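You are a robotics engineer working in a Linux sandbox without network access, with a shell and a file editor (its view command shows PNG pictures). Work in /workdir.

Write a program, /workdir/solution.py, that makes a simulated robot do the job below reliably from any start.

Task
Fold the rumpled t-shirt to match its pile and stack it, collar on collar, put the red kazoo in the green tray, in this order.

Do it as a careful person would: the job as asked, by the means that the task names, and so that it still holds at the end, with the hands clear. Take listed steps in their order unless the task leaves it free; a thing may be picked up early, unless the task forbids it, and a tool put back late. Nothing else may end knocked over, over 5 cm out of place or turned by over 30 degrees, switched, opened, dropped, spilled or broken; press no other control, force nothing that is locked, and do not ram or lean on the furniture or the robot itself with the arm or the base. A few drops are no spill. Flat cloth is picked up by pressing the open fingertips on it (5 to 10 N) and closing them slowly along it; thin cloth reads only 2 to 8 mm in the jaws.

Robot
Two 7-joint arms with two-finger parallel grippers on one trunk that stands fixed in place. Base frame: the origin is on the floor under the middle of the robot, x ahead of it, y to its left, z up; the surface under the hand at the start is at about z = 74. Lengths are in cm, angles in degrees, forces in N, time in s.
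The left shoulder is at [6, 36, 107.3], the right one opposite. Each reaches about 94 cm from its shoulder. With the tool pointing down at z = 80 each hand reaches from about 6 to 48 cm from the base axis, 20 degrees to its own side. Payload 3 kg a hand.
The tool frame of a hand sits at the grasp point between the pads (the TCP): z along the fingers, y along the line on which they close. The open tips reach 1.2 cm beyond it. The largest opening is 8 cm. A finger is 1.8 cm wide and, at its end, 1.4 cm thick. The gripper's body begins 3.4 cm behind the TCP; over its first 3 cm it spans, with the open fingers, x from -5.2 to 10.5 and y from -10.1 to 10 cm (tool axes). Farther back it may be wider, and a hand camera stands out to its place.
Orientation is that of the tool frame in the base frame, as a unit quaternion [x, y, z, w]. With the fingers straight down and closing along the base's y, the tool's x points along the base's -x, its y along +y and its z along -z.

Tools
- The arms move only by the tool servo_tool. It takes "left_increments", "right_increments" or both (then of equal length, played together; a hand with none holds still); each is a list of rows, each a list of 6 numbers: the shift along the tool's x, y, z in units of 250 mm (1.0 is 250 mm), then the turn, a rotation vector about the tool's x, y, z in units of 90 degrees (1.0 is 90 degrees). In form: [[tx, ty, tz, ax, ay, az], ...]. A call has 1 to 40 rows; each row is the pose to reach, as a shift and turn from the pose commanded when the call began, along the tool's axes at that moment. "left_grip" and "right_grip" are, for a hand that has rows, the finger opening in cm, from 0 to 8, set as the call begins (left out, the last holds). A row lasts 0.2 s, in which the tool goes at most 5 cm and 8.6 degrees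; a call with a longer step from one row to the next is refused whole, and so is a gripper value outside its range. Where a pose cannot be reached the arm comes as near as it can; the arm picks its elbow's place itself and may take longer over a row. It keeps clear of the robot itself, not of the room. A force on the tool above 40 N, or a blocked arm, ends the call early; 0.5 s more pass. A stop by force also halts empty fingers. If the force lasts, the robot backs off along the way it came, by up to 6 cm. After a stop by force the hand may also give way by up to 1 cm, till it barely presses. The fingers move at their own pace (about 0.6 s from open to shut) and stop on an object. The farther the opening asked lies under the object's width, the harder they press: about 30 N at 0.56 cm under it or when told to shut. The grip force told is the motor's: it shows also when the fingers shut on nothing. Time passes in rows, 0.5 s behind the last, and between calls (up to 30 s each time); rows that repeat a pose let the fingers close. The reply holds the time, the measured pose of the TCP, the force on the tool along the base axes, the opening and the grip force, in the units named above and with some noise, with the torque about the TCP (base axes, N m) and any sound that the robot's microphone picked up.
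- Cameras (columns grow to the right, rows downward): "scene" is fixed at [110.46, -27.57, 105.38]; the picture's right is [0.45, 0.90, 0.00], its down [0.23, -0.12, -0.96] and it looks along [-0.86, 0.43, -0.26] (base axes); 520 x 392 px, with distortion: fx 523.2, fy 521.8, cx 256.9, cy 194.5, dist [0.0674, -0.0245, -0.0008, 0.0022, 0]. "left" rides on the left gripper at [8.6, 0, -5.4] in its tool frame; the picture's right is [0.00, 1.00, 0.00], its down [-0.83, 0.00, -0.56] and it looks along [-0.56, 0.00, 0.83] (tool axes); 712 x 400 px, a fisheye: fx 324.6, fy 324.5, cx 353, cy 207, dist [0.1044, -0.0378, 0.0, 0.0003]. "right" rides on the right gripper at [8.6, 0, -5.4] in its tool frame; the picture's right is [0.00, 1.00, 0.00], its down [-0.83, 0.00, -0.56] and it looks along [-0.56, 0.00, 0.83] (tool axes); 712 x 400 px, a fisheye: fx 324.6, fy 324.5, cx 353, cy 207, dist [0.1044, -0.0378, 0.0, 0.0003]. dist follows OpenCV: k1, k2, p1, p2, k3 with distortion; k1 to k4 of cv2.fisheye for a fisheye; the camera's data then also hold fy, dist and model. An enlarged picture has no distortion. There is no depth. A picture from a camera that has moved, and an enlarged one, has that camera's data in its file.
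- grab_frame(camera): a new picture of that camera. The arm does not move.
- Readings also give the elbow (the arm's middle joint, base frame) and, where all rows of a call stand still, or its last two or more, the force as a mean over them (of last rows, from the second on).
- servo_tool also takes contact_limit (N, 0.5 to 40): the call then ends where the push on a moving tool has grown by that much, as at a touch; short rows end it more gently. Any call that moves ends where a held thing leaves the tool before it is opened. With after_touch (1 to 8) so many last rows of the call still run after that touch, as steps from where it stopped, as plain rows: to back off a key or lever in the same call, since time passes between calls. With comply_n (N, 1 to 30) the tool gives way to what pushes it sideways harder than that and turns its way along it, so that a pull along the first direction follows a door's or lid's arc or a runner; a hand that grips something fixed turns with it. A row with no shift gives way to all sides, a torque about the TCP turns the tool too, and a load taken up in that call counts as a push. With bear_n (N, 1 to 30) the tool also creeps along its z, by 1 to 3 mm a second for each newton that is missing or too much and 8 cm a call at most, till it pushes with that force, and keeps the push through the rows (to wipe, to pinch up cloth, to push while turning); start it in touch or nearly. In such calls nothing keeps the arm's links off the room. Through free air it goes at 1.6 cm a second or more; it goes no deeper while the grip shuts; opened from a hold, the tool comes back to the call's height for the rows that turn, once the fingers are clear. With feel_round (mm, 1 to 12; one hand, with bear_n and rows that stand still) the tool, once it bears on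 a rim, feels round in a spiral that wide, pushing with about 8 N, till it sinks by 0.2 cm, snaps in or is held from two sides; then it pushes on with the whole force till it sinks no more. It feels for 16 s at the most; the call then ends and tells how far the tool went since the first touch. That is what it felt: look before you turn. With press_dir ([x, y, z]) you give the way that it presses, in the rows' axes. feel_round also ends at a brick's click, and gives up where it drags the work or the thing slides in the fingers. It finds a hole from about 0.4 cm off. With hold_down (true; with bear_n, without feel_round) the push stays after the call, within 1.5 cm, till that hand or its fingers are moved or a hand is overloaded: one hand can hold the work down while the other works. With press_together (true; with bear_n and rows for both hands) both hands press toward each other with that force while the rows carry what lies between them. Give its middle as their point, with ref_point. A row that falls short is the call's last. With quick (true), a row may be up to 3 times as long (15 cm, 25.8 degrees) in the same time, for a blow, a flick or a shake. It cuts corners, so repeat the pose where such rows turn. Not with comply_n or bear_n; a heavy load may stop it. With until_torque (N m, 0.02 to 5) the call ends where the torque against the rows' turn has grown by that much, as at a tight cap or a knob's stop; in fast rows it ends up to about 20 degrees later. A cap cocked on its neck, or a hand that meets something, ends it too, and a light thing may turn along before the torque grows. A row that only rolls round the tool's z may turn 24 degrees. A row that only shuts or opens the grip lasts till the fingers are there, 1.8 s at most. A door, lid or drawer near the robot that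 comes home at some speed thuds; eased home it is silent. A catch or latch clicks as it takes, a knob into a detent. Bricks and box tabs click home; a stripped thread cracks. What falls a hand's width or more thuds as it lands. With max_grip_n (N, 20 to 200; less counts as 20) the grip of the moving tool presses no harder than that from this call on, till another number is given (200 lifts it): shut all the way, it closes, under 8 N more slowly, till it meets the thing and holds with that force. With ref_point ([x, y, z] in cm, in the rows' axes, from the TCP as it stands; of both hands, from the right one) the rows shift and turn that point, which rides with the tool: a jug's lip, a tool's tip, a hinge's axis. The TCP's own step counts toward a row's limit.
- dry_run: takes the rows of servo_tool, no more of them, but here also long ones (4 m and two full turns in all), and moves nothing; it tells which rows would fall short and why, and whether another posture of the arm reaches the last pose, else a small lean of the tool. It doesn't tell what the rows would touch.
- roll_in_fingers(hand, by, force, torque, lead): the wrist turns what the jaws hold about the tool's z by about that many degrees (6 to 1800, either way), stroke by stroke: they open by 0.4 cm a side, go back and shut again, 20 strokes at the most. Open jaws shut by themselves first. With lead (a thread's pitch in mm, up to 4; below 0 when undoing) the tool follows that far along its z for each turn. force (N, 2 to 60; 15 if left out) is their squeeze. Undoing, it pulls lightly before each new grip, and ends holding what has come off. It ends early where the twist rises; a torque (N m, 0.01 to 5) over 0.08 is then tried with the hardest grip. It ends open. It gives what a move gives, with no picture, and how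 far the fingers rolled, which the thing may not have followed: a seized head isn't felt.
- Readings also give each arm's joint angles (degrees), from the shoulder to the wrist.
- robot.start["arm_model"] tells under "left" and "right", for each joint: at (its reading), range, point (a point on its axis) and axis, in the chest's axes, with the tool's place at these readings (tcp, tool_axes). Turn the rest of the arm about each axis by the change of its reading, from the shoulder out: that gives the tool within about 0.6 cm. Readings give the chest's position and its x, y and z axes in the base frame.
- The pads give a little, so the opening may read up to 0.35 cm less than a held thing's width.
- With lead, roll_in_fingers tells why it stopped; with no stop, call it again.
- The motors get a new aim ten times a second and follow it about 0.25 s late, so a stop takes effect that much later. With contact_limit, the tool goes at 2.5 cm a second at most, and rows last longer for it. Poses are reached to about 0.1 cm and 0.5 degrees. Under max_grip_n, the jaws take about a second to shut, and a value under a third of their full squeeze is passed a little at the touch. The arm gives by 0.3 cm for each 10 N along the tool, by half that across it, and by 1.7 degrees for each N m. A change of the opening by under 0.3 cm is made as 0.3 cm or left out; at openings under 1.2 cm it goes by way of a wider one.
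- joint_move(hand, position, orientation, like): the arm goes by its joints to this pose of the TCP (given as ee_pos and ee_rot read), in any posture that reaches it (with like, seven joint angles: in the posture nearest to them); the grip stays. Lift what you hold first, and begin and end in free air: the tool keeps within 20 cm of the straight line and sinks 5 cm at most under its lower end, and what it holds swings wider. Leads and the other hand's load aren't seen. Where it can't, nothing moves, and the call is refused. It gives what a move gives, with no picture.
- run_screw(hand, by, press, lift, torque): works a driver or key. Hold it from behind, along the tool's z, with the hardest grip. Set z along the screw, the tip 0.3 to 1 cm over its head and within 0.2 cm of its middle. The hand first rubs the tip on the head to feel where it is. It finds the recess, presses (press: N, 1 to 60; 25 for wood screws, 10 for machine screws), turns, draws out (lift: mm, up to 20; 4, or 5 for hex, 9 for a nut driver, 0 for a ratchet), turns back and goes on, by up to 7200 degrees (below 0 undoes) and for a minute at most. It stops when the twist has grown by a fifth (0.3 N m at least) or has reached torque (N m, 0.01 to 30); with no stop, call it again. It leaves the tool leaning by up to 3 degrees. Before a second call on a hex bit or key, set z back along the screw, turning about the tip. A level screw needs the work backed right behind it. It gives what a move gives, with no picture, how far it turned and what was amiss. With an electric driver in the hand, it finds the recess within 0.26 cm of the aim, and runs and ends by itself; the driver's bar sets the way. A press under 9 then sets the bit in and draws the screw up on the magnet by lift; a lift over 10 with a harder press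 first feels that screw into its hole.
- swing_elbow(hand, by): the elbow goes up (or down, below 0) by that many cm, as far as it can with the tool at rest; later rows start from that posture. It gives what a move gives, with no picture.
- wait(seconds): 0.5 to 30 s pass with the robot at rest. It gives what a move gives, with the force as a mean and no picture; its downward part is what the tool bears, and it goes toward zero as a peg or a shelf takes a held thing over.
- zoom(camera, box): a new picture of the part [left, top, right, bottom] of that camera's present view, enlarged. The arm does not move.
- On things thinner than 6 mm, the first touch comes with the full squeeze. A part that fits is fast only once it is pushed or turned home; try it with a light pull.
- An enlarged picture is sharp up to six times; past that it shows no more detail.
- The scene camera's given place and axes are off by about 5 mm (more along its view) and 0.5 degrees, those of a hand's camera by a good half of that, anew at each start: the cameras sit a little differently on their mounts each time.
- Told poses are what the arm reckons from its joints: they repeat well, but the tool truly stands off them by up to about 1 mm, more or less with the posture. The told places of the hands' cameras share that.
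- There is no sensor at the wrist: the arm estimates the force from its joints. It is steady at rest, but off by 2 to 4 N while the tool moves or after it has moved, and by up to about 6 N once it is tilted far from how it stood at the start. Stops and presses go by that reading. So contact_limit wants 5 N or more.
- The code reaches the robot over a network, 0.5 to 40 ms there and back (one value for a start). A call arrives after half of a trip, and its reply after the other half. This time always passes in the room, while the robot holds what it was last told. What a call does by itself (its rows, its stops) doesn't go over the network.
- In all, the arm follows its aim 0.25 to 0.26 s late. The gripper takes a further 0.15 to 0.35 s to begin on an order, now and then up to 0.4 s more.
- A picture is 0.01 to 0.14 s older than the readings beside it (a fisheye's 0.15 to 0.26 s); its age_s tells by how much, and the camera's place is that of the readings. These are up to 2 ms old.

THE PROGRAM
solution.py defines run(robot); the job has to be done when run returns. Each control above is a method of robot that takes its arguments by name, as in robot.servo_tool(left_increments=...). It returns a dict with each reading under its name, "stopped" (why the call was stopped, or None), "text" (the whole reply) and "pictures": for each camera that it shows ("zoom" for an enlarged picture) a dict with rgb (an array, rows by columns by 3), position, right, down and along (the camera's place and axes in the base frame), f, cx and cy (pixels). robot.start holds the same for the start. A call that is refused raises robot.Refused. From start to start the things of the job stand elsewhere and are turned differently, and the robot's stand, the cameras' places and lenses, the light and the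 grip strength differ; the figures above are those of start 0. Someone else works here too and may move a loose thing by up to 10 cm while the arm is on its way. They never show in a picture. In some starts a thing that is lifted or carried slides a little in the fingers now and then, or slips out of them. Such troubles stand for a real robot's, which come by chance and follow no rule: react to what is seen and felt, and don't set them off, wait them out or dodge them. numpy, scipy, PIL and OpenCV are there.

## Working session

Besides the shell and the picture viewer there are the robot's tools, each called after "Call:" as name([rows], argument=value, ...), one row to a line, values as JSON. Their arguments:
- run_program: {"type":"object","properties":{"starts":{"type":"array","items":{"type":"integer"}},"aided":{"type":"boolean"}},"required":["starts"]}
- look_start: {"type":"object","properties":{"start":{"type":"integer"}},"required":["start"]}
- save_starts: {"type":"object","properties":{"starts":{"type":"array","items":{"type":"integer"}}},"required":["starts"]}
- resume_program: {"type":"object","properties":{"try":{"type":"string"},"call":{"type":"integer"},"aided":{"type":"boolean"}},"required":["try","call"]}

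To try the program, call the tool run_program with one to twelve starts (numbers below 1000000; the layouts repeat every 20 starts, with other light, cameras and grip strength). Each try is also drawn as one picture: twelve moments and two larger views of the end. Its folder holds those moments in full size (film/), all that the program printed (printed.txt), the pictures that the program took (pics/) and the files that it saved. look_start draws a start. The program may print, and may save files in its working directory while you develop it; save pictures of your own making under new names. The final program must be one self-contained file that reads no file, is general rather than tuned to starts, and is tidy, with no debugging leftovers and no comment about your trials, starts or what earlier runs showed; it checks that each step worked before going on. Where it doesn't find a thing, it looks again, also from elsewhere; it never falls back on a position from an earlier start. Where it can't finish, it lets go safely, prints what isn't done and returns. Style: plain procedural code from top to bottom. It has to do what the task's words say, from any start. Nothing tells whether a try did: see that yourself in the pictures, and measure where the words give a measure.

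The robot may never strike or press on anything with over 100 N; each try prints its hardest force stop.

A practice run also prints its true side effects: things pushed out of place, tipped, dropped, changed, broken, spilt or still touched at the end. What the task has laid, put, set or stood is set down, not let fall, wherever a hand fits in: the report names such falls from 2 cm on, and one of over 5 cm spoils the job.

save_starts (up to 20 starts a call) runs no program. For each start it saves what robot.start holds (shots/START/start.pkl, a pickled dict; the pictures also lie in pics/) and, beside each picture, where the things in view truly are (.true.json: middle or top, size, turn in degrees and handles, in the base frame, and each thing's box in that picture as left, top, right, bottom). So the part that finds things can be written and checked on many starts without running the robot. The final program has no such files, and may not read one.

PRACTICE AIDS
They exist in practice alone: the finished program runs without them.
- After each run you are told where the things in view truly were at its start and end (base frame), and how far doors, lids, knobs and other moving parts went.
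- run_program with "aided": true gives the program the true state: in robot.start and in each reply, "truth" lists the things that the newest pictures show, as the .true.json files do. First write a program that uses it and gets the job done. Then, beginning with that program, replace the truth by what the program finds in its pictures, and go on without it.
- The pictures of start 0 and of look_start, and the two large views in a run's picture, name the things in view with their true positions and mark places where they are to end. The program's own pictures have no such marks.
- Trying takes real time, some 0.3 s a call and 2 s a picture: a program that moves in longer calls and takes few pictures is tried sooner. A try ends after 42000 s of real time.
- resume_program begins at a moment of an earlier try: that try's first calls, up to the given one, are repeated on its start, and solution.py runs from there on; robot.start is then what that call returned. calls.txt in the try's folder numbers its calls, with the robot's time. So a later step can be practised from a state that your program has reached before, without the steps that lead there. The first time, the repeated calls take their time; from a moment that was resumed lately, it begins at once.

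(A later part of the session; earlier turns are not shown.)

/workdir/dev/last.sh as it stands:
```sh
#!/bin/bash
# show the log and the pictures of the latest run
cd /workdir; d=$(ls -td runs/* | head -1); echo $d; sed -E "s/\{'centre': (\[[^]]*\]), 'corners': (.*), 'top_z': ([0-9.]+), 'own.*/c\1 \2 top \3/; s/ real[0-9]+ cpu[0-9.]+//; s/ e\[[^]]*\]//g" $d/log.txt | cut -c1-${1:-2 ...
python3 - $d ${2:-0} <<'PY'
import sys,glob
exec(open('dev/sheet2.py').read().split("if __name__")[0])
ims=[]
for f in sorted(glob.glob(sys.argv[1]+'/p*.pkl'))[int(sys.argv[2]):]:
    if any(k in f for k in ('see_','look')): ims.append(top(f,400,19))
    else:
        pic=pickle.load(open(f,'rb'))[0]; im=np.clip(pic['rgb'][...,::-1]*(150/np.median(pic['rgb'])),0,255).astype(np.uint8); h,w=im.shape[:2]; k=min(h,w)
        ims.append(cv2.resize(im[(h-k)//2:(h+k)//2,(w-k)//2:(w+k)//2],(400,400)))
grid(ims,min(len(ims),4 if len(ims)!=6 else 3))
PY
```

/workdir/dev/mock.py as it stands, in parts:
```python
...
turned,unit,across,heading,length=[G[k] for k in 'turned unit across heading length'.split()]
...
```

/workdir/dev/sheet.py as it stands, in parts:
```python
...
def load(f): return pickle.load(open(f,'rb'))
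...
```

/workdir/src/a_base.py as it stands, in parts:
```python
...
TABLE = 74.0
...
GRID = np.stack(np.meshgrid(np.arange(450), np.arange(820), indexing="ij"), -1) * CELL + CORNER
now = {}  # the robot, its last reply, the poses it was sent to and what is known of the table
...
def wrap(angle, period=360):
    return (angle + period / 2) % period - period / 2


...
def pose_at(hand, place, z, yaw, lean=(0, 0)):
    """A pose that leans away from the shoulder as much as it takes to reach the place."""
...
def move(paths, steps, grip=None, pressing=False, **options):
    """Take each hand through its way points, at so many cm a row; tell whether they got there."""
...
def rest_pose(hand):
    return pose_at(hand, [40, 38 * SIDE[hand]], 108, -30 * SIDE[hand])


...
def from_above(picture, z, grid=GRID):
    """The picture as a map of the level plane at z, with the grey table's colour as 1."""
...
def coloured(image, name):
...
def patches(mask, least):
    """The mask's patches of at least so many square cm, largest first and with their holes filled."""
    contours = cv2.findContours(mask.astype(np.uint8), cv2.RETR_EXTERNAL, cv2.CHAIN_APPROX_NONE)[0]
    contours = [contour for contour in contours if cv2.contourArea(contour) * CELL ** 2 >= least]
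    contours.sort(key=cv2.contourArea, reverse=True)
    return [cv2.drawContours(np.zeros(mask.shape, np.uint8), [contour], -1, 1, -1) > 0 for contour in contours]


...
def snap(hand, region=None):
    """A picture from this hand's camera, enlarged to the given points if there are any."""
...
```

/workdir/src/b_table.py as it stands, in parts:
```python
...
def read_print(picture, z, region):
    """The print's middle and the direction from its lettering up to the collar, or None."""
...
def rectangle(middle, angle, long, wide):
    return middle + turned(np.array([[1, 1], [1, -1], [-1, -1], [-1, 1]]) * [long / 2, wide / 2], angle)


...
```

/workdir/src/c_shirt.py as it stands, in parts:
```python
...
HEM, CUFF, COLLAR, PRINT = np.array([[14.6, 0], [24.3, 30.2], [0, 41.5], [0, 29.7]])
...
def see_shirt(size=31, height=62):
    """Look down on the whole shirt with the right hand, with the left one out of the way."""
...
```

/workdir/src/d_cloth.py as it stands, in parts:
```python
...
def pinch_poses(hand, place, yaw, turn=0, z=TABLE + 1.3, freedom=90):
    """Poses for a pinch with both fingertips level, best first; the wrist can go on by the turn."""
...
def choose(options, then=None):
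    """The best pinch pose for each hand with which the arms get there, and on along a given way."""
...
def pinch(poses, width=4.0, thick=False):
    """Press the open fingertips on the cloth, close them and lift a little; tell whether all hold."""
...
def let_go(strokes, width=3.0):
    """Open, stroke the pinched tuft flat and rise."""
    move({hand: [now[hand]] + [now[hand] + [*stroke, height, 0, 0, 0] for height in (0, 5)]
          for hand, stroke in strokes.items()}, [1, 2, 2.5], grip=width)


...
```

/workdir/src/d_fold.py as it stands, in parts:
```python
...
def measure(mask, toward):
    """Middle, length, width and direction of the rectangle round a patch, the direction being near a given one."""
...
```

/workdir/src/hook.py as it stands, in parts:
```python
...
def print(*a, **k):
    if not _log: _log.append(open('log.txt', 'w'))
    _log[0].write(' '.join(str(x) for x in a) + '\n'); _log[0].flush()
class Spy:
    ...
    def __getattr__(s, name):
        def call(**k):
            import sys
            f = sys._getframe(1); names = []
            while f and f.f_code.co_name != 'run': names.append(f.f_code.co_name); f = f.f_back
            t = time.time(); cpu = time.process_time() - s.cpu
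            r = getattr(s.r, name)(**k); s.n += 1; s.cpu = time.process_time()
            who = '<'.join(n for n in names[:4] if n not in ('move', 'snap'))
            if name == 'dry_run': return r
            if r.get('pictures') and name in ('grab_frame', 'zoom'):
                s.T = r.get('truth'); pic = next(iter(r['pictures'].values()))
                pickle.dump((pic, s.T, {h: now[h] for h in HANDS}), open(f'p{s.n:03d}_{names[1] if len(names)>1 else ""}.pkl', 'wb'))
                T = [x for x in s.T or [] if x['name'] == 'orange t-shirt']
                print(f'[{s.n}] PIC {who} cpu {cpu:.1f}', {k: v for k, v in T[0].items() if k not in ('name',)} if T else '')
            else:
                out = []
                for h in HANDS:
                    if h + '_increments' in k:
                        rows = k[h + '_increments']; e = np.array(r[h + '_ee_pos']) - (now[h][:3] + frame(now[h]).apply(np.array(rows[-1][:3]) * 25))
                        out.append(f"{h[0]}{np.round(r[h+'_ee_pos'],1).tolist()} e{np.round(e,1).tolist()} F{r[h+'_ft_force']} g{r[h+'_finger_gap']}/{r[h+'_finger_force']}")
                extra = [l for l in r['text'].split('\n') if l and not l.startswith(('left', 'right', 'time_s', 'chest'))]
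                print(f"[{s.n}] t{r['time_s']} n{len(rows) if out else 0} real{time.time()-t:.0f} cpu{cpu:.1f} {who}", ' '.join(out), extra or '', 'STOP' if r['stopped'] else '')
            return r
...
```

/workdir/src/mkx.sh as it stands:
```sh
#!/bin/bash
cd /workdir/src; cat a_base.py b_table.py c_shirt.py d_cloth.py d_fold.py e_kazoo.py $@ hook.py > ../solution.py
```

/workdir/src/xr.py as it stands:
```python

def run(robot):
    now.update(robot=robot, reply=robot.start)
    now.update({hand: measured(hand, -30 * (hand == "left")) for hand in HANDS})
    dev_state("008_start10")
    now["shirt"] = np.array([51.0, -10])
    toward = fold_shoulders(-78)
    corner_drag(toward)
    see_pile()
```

View /workdir/dev/t.png

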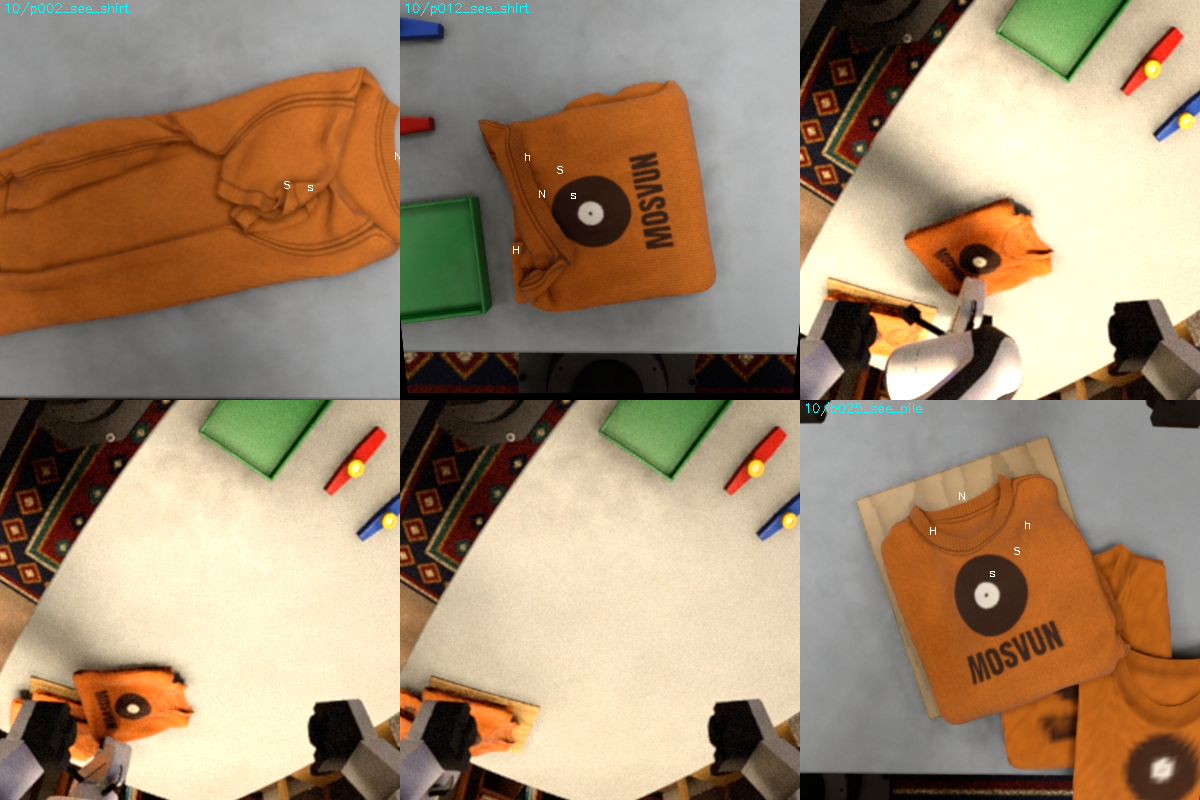

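```bash
cd /workdir; python3 - <<'EOF'
import pickle,glob,cv2,numpy as np
for f in sorted(glob.glob('runs/011_start10/p*.pkl'))[2:]:
    pic,T,H=pickle.load(open(f,'rb')); print(f[-22:],[(t['name'][:6],t['centre'],t.get('yaw'),t.get('tilt')) for t in T if t['name'][:4] in('fold','shir')])
ims=[]
for n in (18,20,22):
    pic=pickle.load(open(glob.glob(f'runs/011_start10/p0{n}*')[0],'rb'))[0]; ims.append(cv2.resize(pic['rgb'][190:400,100:380,::-1],None,fx=2,fy=2,interpolation=cv2.INTER_CUBIC))
cv2.imwrite('dev/t.png',np.clip(np.hstack(ims)*1.4,0,255))
EOF
ls runs/011_start10/film
```

```text
0/p018_corner_drag.pkl [('shirt ', [52.7, -49.6, 74.4], -71.0, 0), ('folded', [52.7, -49.8, 75.8], -72.0, 0), ('folded', [51.9, -49.5, 77.9], -70.0, 0)]
0/p020_corner_drag.pkl [('folded', [52.7, -49.8, 75.8], -72.0, 0), ('shirt ', [52.7, -49.6, 74.4], -71.0, 0), ('folded', [49.4, -54.0, 77.9], -74.0, 0)]
0/p022_corner_drag.pkl [('folded', [44.7, -58.9, 75.9], -84.0, 3), ('shirt ', [52.7, -49.6, 74.4], -71.0, 0), ('folded', [35.3, -66.5, 77.3], -94.0, 3)]
rt10/p025_see_pile.pkl [('shirt ', [52.7, -49.6, 74.4], -71.0, 0), ('folded', [44.7, -58.9, 75.9], -84.0, 4), ('folded', [35.0, -66.6, 77.1], -95.0, 4)]
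00_130s.png
01_130s.png
02_138s.png
03_138s.png
04_148s.png
05_148s.png
06_157s.png
07_157s.png
08_168s.png
09_168s.png
10_173s.png
11_173s.png[ WARN:0@0.109] global loadsave.cpp:1063 imwrite_ Unsupported depth image for selected encoder is fallbacked to CV_8U.
```

View /workdir/dev/t.png

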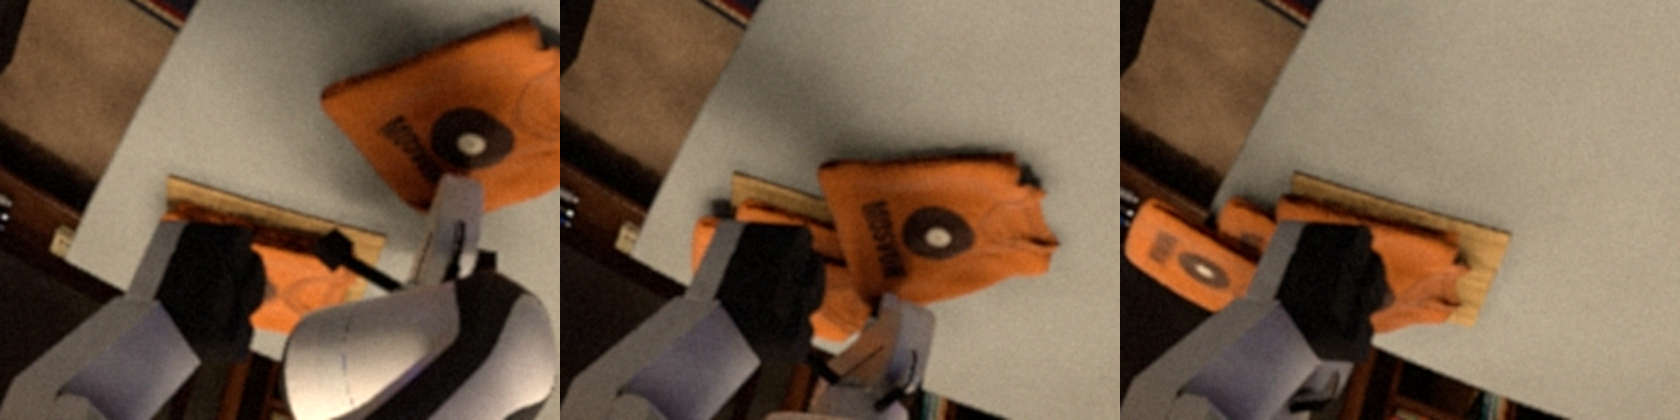

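View /workdir/runs/011_start10/film.png

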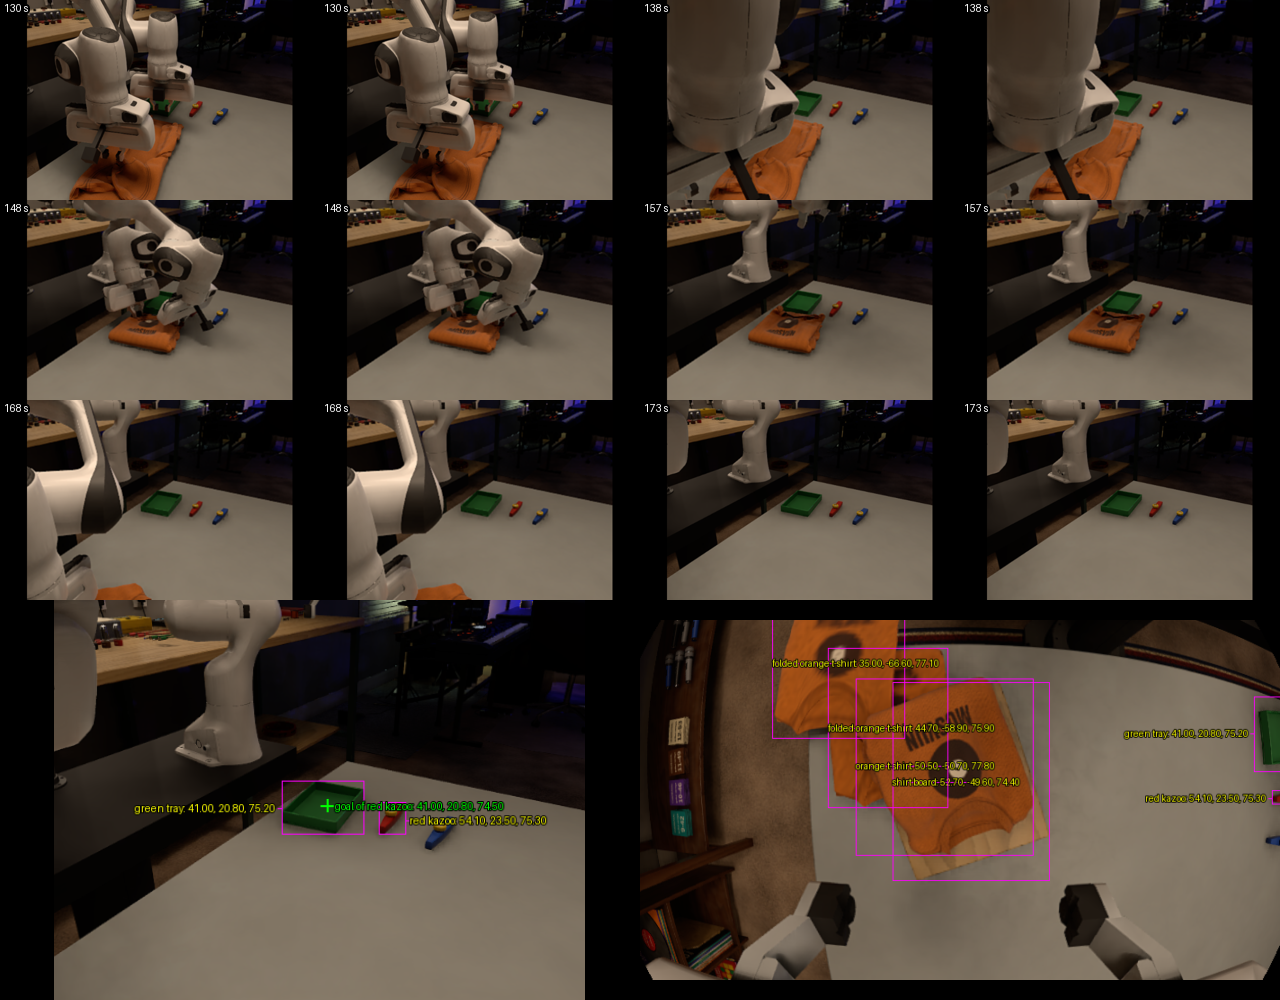

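```bash
cd /workdir; cat > src/x2.py <<'EOF'


def corner_carry(toward, peek=True):
    pile = now["pile"]
    picture, _ = see_shirt(19, 44)
    mask = patches(coloured(from_above(picture, TABLE + 1), "orange") & (length(GRID - now["shirt"]) < 20) & ~now["board"], 100)[0]
    middle, long, wide, angle = measure(mask, toward)
    label, _ = read_print(picture, TABLE + 2, mask)
    edge = middle - long / 2 * unit(angle)
    long = (label - edge) @ unit(angle) + COLLAR[1] - PRINT[1]
    middle = edge + long / 2 * unit(angle)
    print("  packet", middle.round(1), round(long, 1), round(wide, 1), round(angle, 1))
    local = np.array([-long / 2 + 1.7, -wide / 2 + 1.7])
    place, end = middle + turned(local, angle), pile["middle"] + turned(local, pile["angle"])
    first, last = angle + heading(local), pile["angle"] + heading(local)
    turn = wrap(last - first)
    span = length(local) + 13.0
    poses = choose({"right": pinch_poses("right", place, first + 90, turn, z=TABLE + 1.6, freedom=0)})
    yaw = poses["right"][3]
    top = pile["top"] + span + 4
    lift = [pose_at("right", place - part * span * unit(first), z, yaw)
            for part, z in ((0.03, TABLE + 9), (0.2, TABLE + 0.7 * span), (0.55, TABLE + span + 2), (0.6, top))]
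    tip = end - span * unit(last)
    lay = [pose_at("right", tip + along * unit(last), pile["top"] + 2.6 + up, yaw + turn)
           for along, up in span * np.array([[0, 1.05], [0.03, 0.93], [0.33, 0.8], [0.62, 0.6], [0.86, 0.33], [0.98, 0.1], [1, 0]])]
    print("  way", np.round(lift + lay, 1).tolist())
    if not pinch(poses, 5):
        return False
    eye = pose_at("left", [30, 25], 105, -40, 25 * unit(-40))
    move({"right": lift, "left": [eye] * 4}, 3.5)
    snap("left")
    eye = pose_at("left", [42, -5], 112, -70, 10 * unit(-70))
    move({"right": [lay[0]] * 3, "left": [eye] * 3}, 3)
    snap("left")
    move({"right": lay[1:4]}, 2.5)
    snap("left")
    move({"right": lay[4:]}, 2.5)
    let_go({"right": 1.5 * unit(last)}, 3.5)
    move({"left": [rest_pose("left")]}, 9)
    return True
EOF
sed -i 's/corner_drag(toward)/corner_carry(toward)/' src/xr.py src/x0.py; src/mkx.sh x1.py x2.py x0.py; python3 dev/mock.py 0 | grep -v CLOSE | tail -12 | cut -c1-500; src/mkx.sh x1.py x2.py xr.py
```

```text
  dry {'left': [50.0, -29.0, 75.0, 15.0, 8.0, 2.0], 'right': [66.0, -25.0, 75.0, 195.0, -8.0, -2.0]} every row is in reach
  packet [50.1  4.2] 22.7 19.3 104.4
  way [[59.6, -2.7, 83.0, 53.9, 0.0, 0.0], [56.1, -0.1, 91.9, 53.9, 0.0, 0.0], [48.9, 5.1, 101.5, 53.9, 0.0, 0.0], [47.9, 5.9, 108.4, 53.9, 0.0, 0.0], [62.8, -42.5, 108.3, -59.4, 0.0, 0.0], [62.1, -42.9, 105.2, -59.4, 0.0, 0.0], [55.5, -46.8, 101.9, 
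{'middle': array([ 51.81776428, -49.64234543]), 'angle': np.float64(19.7468318939209), 'long': 22.178409576416016, 'wide': 18.876983642578125, 'top': np.float64(78.31478148770186), 'label': array([ 51.24220183, -49.60733945])}
LAID [-14.   3.] [22. 30.] front True [65. -5.]
LAID [-13.   2.] [-23.  30.] front True [ 52. -11.]
LAID [-13.   1.] [-22.  30.] front False [54. -9.]
FOLD [35.  -8.6] [50.  -5.2]
FOLD [69.5  0.2] [54.8 -4. ]
FOLD [ 58.  -26.7] [48.3 11.3]
SET True [ 51.22273288 -48.64179238] [51.6, -49.2, 77.9]
T 126.7 pics 15
```

Call:
resume_program(try="008_start10", call=56, aided=true)

```text
start 10: the program ran to its end; ended at 184 s after 26 calls; force stops 0; side effects: none; picture: runs/012_start10/film.png
truly, at the start (base frame, cm): orange t-shirt middle [60.2, -11.3, 76.7], its own corners (two of the hem, then the upper outer ends) [[60.6, -10.3, 74.1], [56.2, -14.2, 74.1], [53.1, -16.8, 74.2], [67.2, -5.3, 74.1]], the middle of its top edge [49.5, -12.4, 74.3], 24% lying open; red kazoo middle [54.1, 23.5, 75.3], turned -86.0 degrees; green tray top [41.0, 20.8, 74.5], turned -83.0 degrees; green tray middle [41.0, 20.8, 75.2], turned -83.0 degrees; blue kazoo middle [63.7, 22.7, 75.3], turned -93.0 degrees; folded orange t-shirt middle [51.9, -49.5, 77.9], turned -70.0 degrees; folded orange t-shirt middle [52.7, -49.8, 75.8], turned -72.0 degrees; shirt board middle [52.7, -49.6, 74.4], turned -71.0 degrees
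truly, at the end (base frame, cm): orange t-shirt middle [49.5, -49.1, 79.9], its own corners (two of the hem, then the upper outer ends) [[53.6, -37.2, 75.6], [54.0, -51.7, 79.8], [50.5, -50.0, 79.7], [52.3, -32.9, 74.1]], the middle of its top edge [56.2, -44.4, 79.1], 32% lying open; red kazoo middle [54.1, 23.5, 75.3], turned -86.0 degrees; green tray top [41.0, 20.8, 74.5], turned -83.0 degrees; folded orange t-shirt middle [51.9, -49.5, 77.9], turned -70.0 degrees; folded orange t-shirt middle [52.7, -49.8, 75.8], turned -72.0 degrees; shirt board middle [52.7, -49.6, 74.4], turned -71.0 degrees; green tray middle [41.0, 20.8, 75.2], turned -83.0 degrees; blue kazoo middle [63.7, 22.7, 75.3], turned -93.0 degrees
```

```bash
cd /workdir; dev/last.sh 200 1 | tail -22
```

```text
[6] t141.5 n1 pinch<fold_shoulders l[47.5, -30.0, 75.8] F[-2.2, 1.8, 3.6] g5.0/0.5 r[62.0, -26.6, 75.7] F[-1.8, 0.0, 7.0] g5.0/0.1  
[7] t148.2 n3 pinch<fold_shoulders l[47.5, -30.0, 77.0] F[-1.1, -1.1, -1.7] g0.45/8.7 r[61.9, -26.9, 76.8] F[0.1, 0.2, -1.2] g0.42/31.5  
[8] t152.4 n18 fold_shoulders l[40.2, 5.2, 77.6] F[0.2, -1.4, 0.6] g0.45/8.5 r[54.6, 8.6, 77.5] F[-0.2, -0.5, 0.3] g0.42/32.2  
[9] t154.3 n5 let_go<fold_shoulders l[39.7, 7.7, 82.5] F[-1.6, 0.8, -1.2] g3.53/0.2 r[54.0, 11.0, 82.5] F[-0.1, -0.8, -1.4] g3.53/0.0  
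[10] t156.9 n3 fold_shoulders l[39.7, 20.8, 102.5] F[-2.5, -0.4, -1.4] g3.53/0.1 r[54.2, -1.9, 102.4] F[-0.1, -0.5, -0.2] g3.53/0.1  
[11] t161.4 n12 see_shirt<corner_carry l[40.0, 38.0, 108.0] F[0.9, 1.2, -1.9] g7.94/0.0 r[54.4, 1.5, 109.9] F[-0.1, -0.5, -0.2] g7.98/0.1  
[12] PIC see_shirt<corner_carry cpu 0.0 c[47.4, 1.4, 75.5] [[54.9, 13.0, 76.5], [37.2, 9.7, 74.2], [39.4, -9.1, 75.8], [58.4, -5.6, 75.2]] top 79.0
  packet [47.   2.8] 22.2 20.1 101.6
  way [[56.5, -4.2, 83.0, 53.2, 0.0, 0.0], [53.0, -1.6, 91.9, 53.2, 0.0, 0.0], [45.9, 3.7, 101.6, 53.2, 0.0, 0.0], [44.8, 4.5, 107.9, 53.2, 0.0, 0.0], [58.1, -38.2, 107.8, -28.7, 0.0, 0.0], [57.7, -38
[14] t164.4 n10 pinch<corner_carry r[57.0, -4.6, 76.1] F[-2.0, -1.4, 11.0] g5.0/0.7  
[15] t166.1 n3 pinch<corner_carry r[56.9, -4.6, 77.1] F[-0.7, 0.0, -0.4] g0.7/32.4  
[16] t168.3 n14 corner_carry l[31.3, 26.6, 105.5] F[-1.0, 0.1, -1.9] g7.94/0.1 r[56.3, -4.1, 83.1] F[-1.0, -0.9, -1.6] g0.7/32.3  
[17] PIC corner_carry cpu 0.0 c[49.5, -0.3, 76.5] [[57.6, 11.1, 75.0], [39.4, 7.9, 74.2], [41.9, -10.9, 76.1], [55.7, -6.9, 81.3]] top 83.5
[18] t172.3 n17 corner_carry l[42.0, -5.0, 112.0] F[0.3, 0.9, -1.7] g7.94/0.1 r[57.9, -38.2, 107.8] F[0.3, -0.3, -0.5] g0.63/31.9  
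[19] PIC corner_carry cpu 0.0 c[57.2, -37.0, 93.4] [[50.4, -30.3, 83.5], [48.0, -36.9, 84.0], [64.9, -44.6, 92.2], [63.8, -32.4, 85.6]] top 108.2
[20] t174.9 n10 corner_carry r[50.4, -52.1, 96.3] F[0.3, -0.3, 0.2] g0.63/32.2  
[21] PIC corner_carry cpu 0.0 c[51.4, -45.7, 84.1] [[51.6, -30.7, 74.8], [41.9, -42.2, 76.4], [54.8, -55.2, 84.9], [61.0, -52.5, 81.5]] top 96.7
[22] t177.2 n9 corner_carry r[45.7, -60.7, 81.2] F[-1.9, 2.2, 9.0] g0.63/31.7  
[23] t180.6 n4 let_go<corner_carry r[45.0, -62.0, 85.9] F[0.8, -0.6, -0.9] g3.53/0.0  
[24] t182.1 n5 corner_carry l[39.9, 38.0, 108.1] F[1.3, -0.1, -1.0] g7.94/0.0  
[25] t184.0 n6 see_pile r[56.8, -49.7, 107.2] F[-0.5, -0.7, -1.0] g8.01/0.0  
[26] PIC see_pile cpu 0.0 c[49.5, -49.1, 79.9] [[50.6, -31.9, 74.8], [40.5, -43.9, 81.0], [45.3, -63.2, 79.8], [60.6, -53.3, 79.9]] top 84.4
```

View /workdir/dev/t.png

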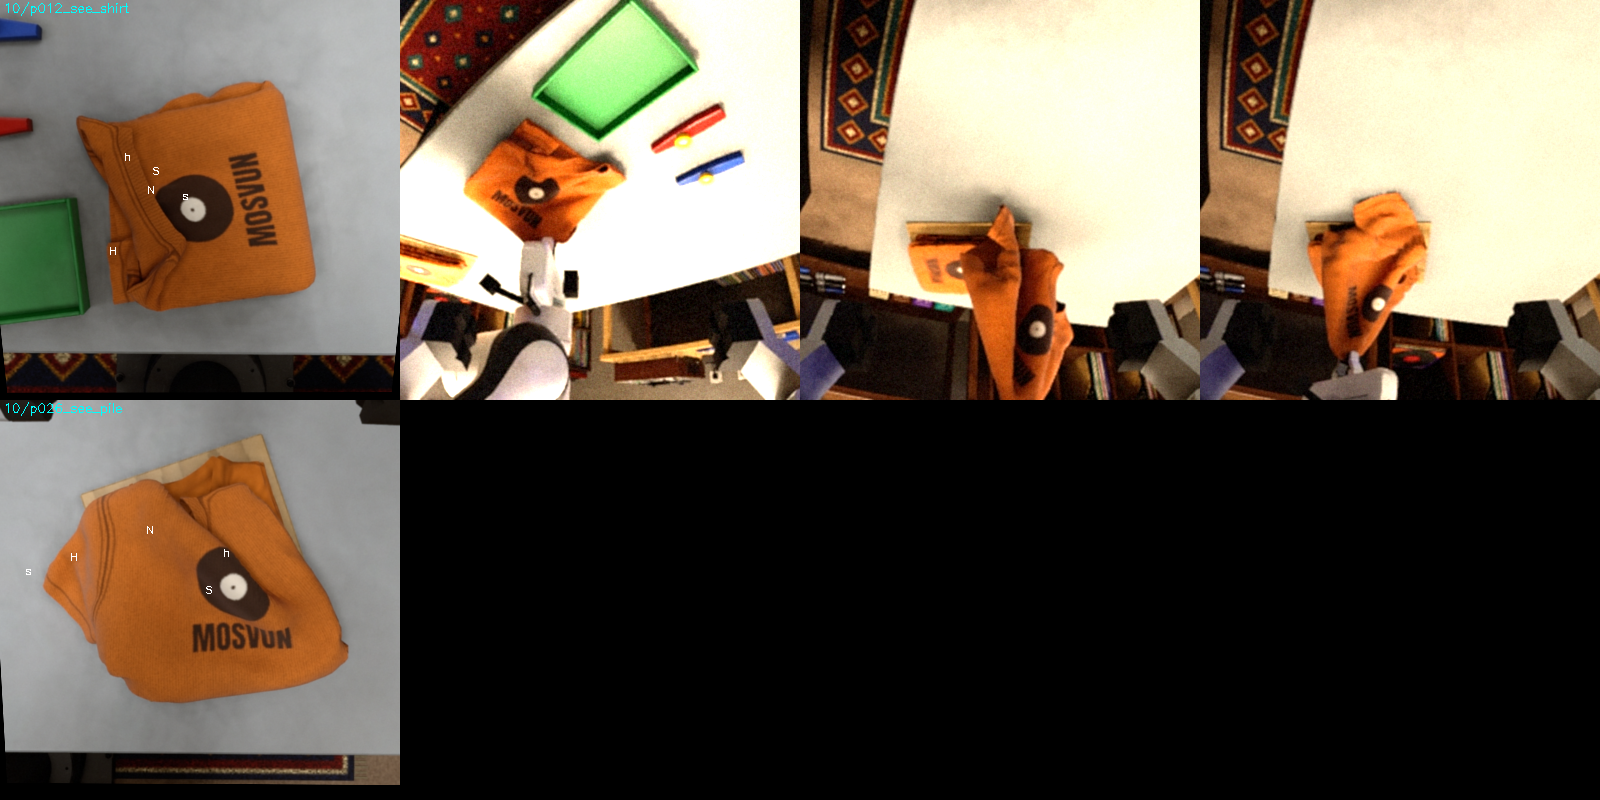

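```bash
cd /workdir; cat > src/x2.py <<'EOF'


def peek():
    pile = now["pile"]
    return snap("left", rectangle(pile["middle"] + [5, 6], 0, 50, 50))


def corner_ramp(toward, profile, wheel=18.0, stops=(0, 10, 19)):
    pile = now["pile"]
    picture, _ = see_shirt(19, 44)
    mask = patches(coloured(from_above(picture, TABLE + 1), "orange") & (length(GRID - now["shirt"]) < 20) & ~now["board"], 100)[0]
    middle, long, wide, angle = measure(mask, toward)
    label, _ = read_print(picture, TABLE + 2, mask)
    edge = middle - long / 2 * unit(angle)
    long = (label - edge) @ unit(angle) + COLLAR[1] - PRINT[1]
    middle = edge + long / 2 * unit(angle)
    print("  packet", middle.round(1), round(long, 1), round(wide, 1), round(angle, 1))
    local = np.array([-long / 2 + 1.7, -wide / 2 + 1.7])
    place, end = middle + turned(local, angle), pile["middle"] + turned(local, pile["angle"])
    first, last = angle + heading(local), pile["angle"] + heading(local)
    a, b = place - wheel * unit(first), end - wheel * unit(last)
    t = np.linspace(0, 1, 31)[:, None]
    k = length(b - a) / 2.8
    c = [a, a + k * unit(first), b - k * unit(last), b]
    rear = (1 - t) ** 3 * c[0] + 3 * t * (1 - t) ** 2 * c[1] + 3 * t * t * (1 - t) * c[2] + t ** 3 * c[3]
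    tangent = (1 - t) ** 2 * (c[1] - c[0]) + 2 * t * (1 - t) * (c[2] - c[1]) + t * t * (c[3] - c[2])
    angles = np.unwrap(heading(tangent.T), period=360)
    spots = rear + wheel * unit(angles).T
    turn = angles - angles[0]
    poses = choose({"right": pinch_poses("right", place, first + 90, turn[-1], z=TABLE + 1.6, freedom=0)})
    run = np.cumsum(np.append(0, length(np.diff(spots, axis=0))))
    past = run - run[-1] + 27
    heights = pile["top"] + np.interp(past, *np.array(profile).T)
    way = [pose_at("right", s, z, poses["right"][3] + d) for s, z, d in zip(spots, heights, turn)]
    print("  way", np.round(way[::4], 1)[:, :4].tolist())
    if not pinch(poses, 5):
        return False
    begin = 1
    for stop in [int(np.argmax(past > s)) + 1 for s in stops] + [31]:
        paths = {"right": way[begin:stop]}
        if begin == 1:
            eye = pose_at("left", [42, -3], 112, -70, 10 * unit(-70))
            paths["left"] = [now["left"] + (eye - now["left"]) * (n + 1) / (stop - begin) for n in range(stop - begin)]
        move(paths, 3.9)
        begin = stop
        if stop < 31:
            peek()
    let_go({"right": 1.5 * unit(last)}, 3.5)
    move({"left": [rest_pose("left")]}, 9)
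    return True
EOF
python3 - <<'EOF'
import re
for f in ('/workdir/src/xr.py','/workdir/src/x0.py'):
    s=open(f).read()
    s=re.sub(r'corner_carry\(toward\)','corner_ramp(toward, [(-16, -2.3), (-4, 7), (8, 11), (15, 11), (21, 8), (27, 3.2)])',s)
    open(f,'w').write(s)
s=open('/workdir/src/hook.py').read()
s=s.replace("""if T else '')
            else:""","""if T else '', 'PILE', [(t['centre'], t['yaw']) for t in s.T or [] if t['name'].startswith('folded') and t['centre'][2] > 76.5])
            else:""")
open('/workdir/src/hook.py','w').write(s)
s=open('/workdir/dev/last.sh').read()
s=s.replace("""'own.*/c\\1 \\2 top \\3/""","""'own.*PILE/c\\1 top \\3 PILE/""")
open('/workdir/dev/last.sh','w').write(s)
EOF
src/mkx.sh x1.py x2.py x0.py; python3 dev/mock.py 0 | grep -v CLOSE | tail -11 | cut -c1-400; src/mkx.sh x1.py x2.py xr.py
```

```text
  packet [50.1  4.2] 22.7 19.3 104.4
  way [[60.3, -3.1, 76.6, 53.9], [63.6, -11.7, 76.6, 41.2], [66.4, -20.8, 76.6, 31.3], [67.9, -30.3, 76.6, 22.0], [67.4, -39.8, 82.4, 11.7], [64.1, -48.5, 87.5, -1.6], [56.9, -54.9, 89.9, -20.5], [46.4, -56.6, 86.7, -45.9]]
{'middle': array([ 51.81776428, -49.64234543]), 'angle': np.float64(19.7468318939209), 'long': 22.178409576416016, 'wide': 18.876983642578125, 'top': np.float64(78.31478148770186), 'label': array([ 51.24220183, -49.60733945])}
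LAID [-14.   3.] [22. 30.] front True [65. -5.]
LAID [-13.   2.] [-23.  30.] front True [ 52. -11.]
LAID [-13.   1.] [-22.  30.] front False [54. -9.]
FOLD [35.  -8.6] [50.  -5.2]
FOLD [69.5  0.2] [54.8 -4. ]
FOLD [ 58.  -26.7] [48.3 11.3]
FOLD [60.3 -3.1] [ 40.8 -55.5]
T 122.1 pics 15
```

Call:
resume_program(try="008_start10", call=56, aided=true)

```text
start 10: the program ran to its end; ended at 178 s after 26 calls; force stops 0; side effects: none; picture: runs/013_start10/film.png
truly, at the start (base frame, cm): orange t-shirt middle [60.2, -11.3, 76.7], its own corners (two of the hem, then the upper outer ends) [[60.6, -10.3, 74.1], [56.2, -14.2, 74.1], [53.1, -16.8, 74.2], [67.2, -5.3, 74.1]], the middle of its top edge [49.5, -12.4, 74.3], 24% lying open; red kazoo middle [54.1, 23.5, 75.3], turned -86.0 degrees; green tray top [41.0, 20.8, 74.5], turned -83.0 degrees; green tray middle [41.0, 20.8, 75.2], turned -83.0 degrees; blue kazoo middle [63.7, 22.7, 75.3], turned -93.0 degrees; folded orange t-shirt middle [51.9, -49.5, 77.9], turned -70.0 degrees; folded orange t-shirt middle [52.7, -49.8, 75.8], turned -72.0 degrees; shirt board middle [52.7, -49.6, 74.4], turned -71.0 degrees
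truly, at the end (base frame, cm): orange t-shirt middle [50.9, -51.6, 80.2], its own corners (two of the hem, then the upper outer ends) [[59.1, -46.0, 79.3], [58.0, -55.2, 80.3], [55.1, -55.5, 79.9], [52.5, -51.4, 79.4]], the middle of its top edge [61.7, -49.7, 79.1], 28% lying open; red kazoo middle [54.1, 23.5, 75.3], turned -86.0 degrees; green tray top [41.0, 20.8, 74.5], turned -83.0 degrees; folded orange t-shirt middle [51.9, -49.5, 77.9], turned -70.0 degrees; folded orange t-shirt middle [52.7, -49.8, 75.8], turned -72.0 degrees; shirt board middle [52.7, -49.6, 74.4], turned -71.0 degrees; green tray middle [41.0, 20.8, 75.2], turned -83.0 degrees; blue kazoo middle [63.7, 22.7, 75.3], turned -93.0 degrees
```

```bash
cd /workdir; dev/last.sh 200 1 | tail -17
```

```text
[11] t157.7 n12 see_shirt<corner_ramp l[39.9, 38.0, 108.0] F[0.4, -0.5, -0.9] g7.98/0.1 r[54.4, 1.6, 109.8] F[0.3, -1.0, -0.5] g7.98/0.1  
[12] PIC see_shirt<corner_ramp cpu 0.0 c[47.5, 1.3, 75.6] top 79.0 PILE []
  packet [47.1  2.9] 22.4 20.1 101.0
  way [[57.1, -4.8, 76.0, 52.3], [60.0, -12.6, 76.0, 40.8], [61.8, -20.7, 76.0, 30.3], [62.2, -28.9, 80.4, 20.4], [61.3, -37.1, 85.9, 10.7], [58.9, -44.9, 88.7, 0.6], [54.9, -52.1, 89.3, -10.3], [49.2
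[14] t160.5 n10 pinch<corner_ramp r[57.0, -4.6, 76.1] F[-1.7, -1.6, 11.8] g5.0/0.8  
[15] t163.2 n3 pinch<corner_ramp r[57.0, -4.7, 77.1] F[0.3, -0.5, -0.2] g0.7/26.6  
[16] t167.3 n18 corner_ramp l[41.9, -3.0, 112.2] F[0.1, 2.0, -1.8] g7.98/0.1 r[60.2, -40.9, 87.3] F[0.6, 1.1, -1.7] g0.66/25.7  
[17] PIC peek<corner_ramp cpu 0.0 c[59.1, -35.3, 78.2] top 87.8 PILE [([51.9, -49.5, 77.9], -70.0)]
[18] t168.8 n4 corner_ramp r[57.0, -48.6, 89.3] F[0.1, -0.4, 0.3] g0.66/25.5  
[19] PIC peek<corner_ramp cpu 0.0 c[57.7, -41.4, 80.5] top 89.8 PILE [([51.9, -49.5, 77.9], -70.0)]
[20] t170.4 n5 corner_ramp r[50.6, -56.7, 86.5] F[0.7, -0.5, 0.2] g0.63/25.5  
[21] PIC peek<corner_ramp cpu 0.0 c[53.7, -48.2, 81.0] top 86.9 PILE [([51.9, -49.5, 77.9], -70.0)]
[22] t171.6 n3 corner_ramp r[45.6, -60.6, 81.6] F[2.1, 1.4, 3.1] g0.66/25.7  
[23] t174.3 n4 let_go<corner_ramp r[44.8, -61.9, 86.6] F[-0.2, -1.0, -1.6] g3.57/0.8  
[24] t176.6 n5 corner_ramp l[40.0, 37.9, 108.1] F[0.0, 0.4, -1.6] g7.98/0.1  
[25] t178.3 n6 see_pile r[56.8, -49.5, 107.2] F[-0.7, -0.3, -2.2] g7.98/0.1  
[26] PIC see_pile cpu 0.0 c[50.9, -51.6, 80.2] top 82.5 PILE [([51.9, -49.5, 77.9], -70.0)]
```

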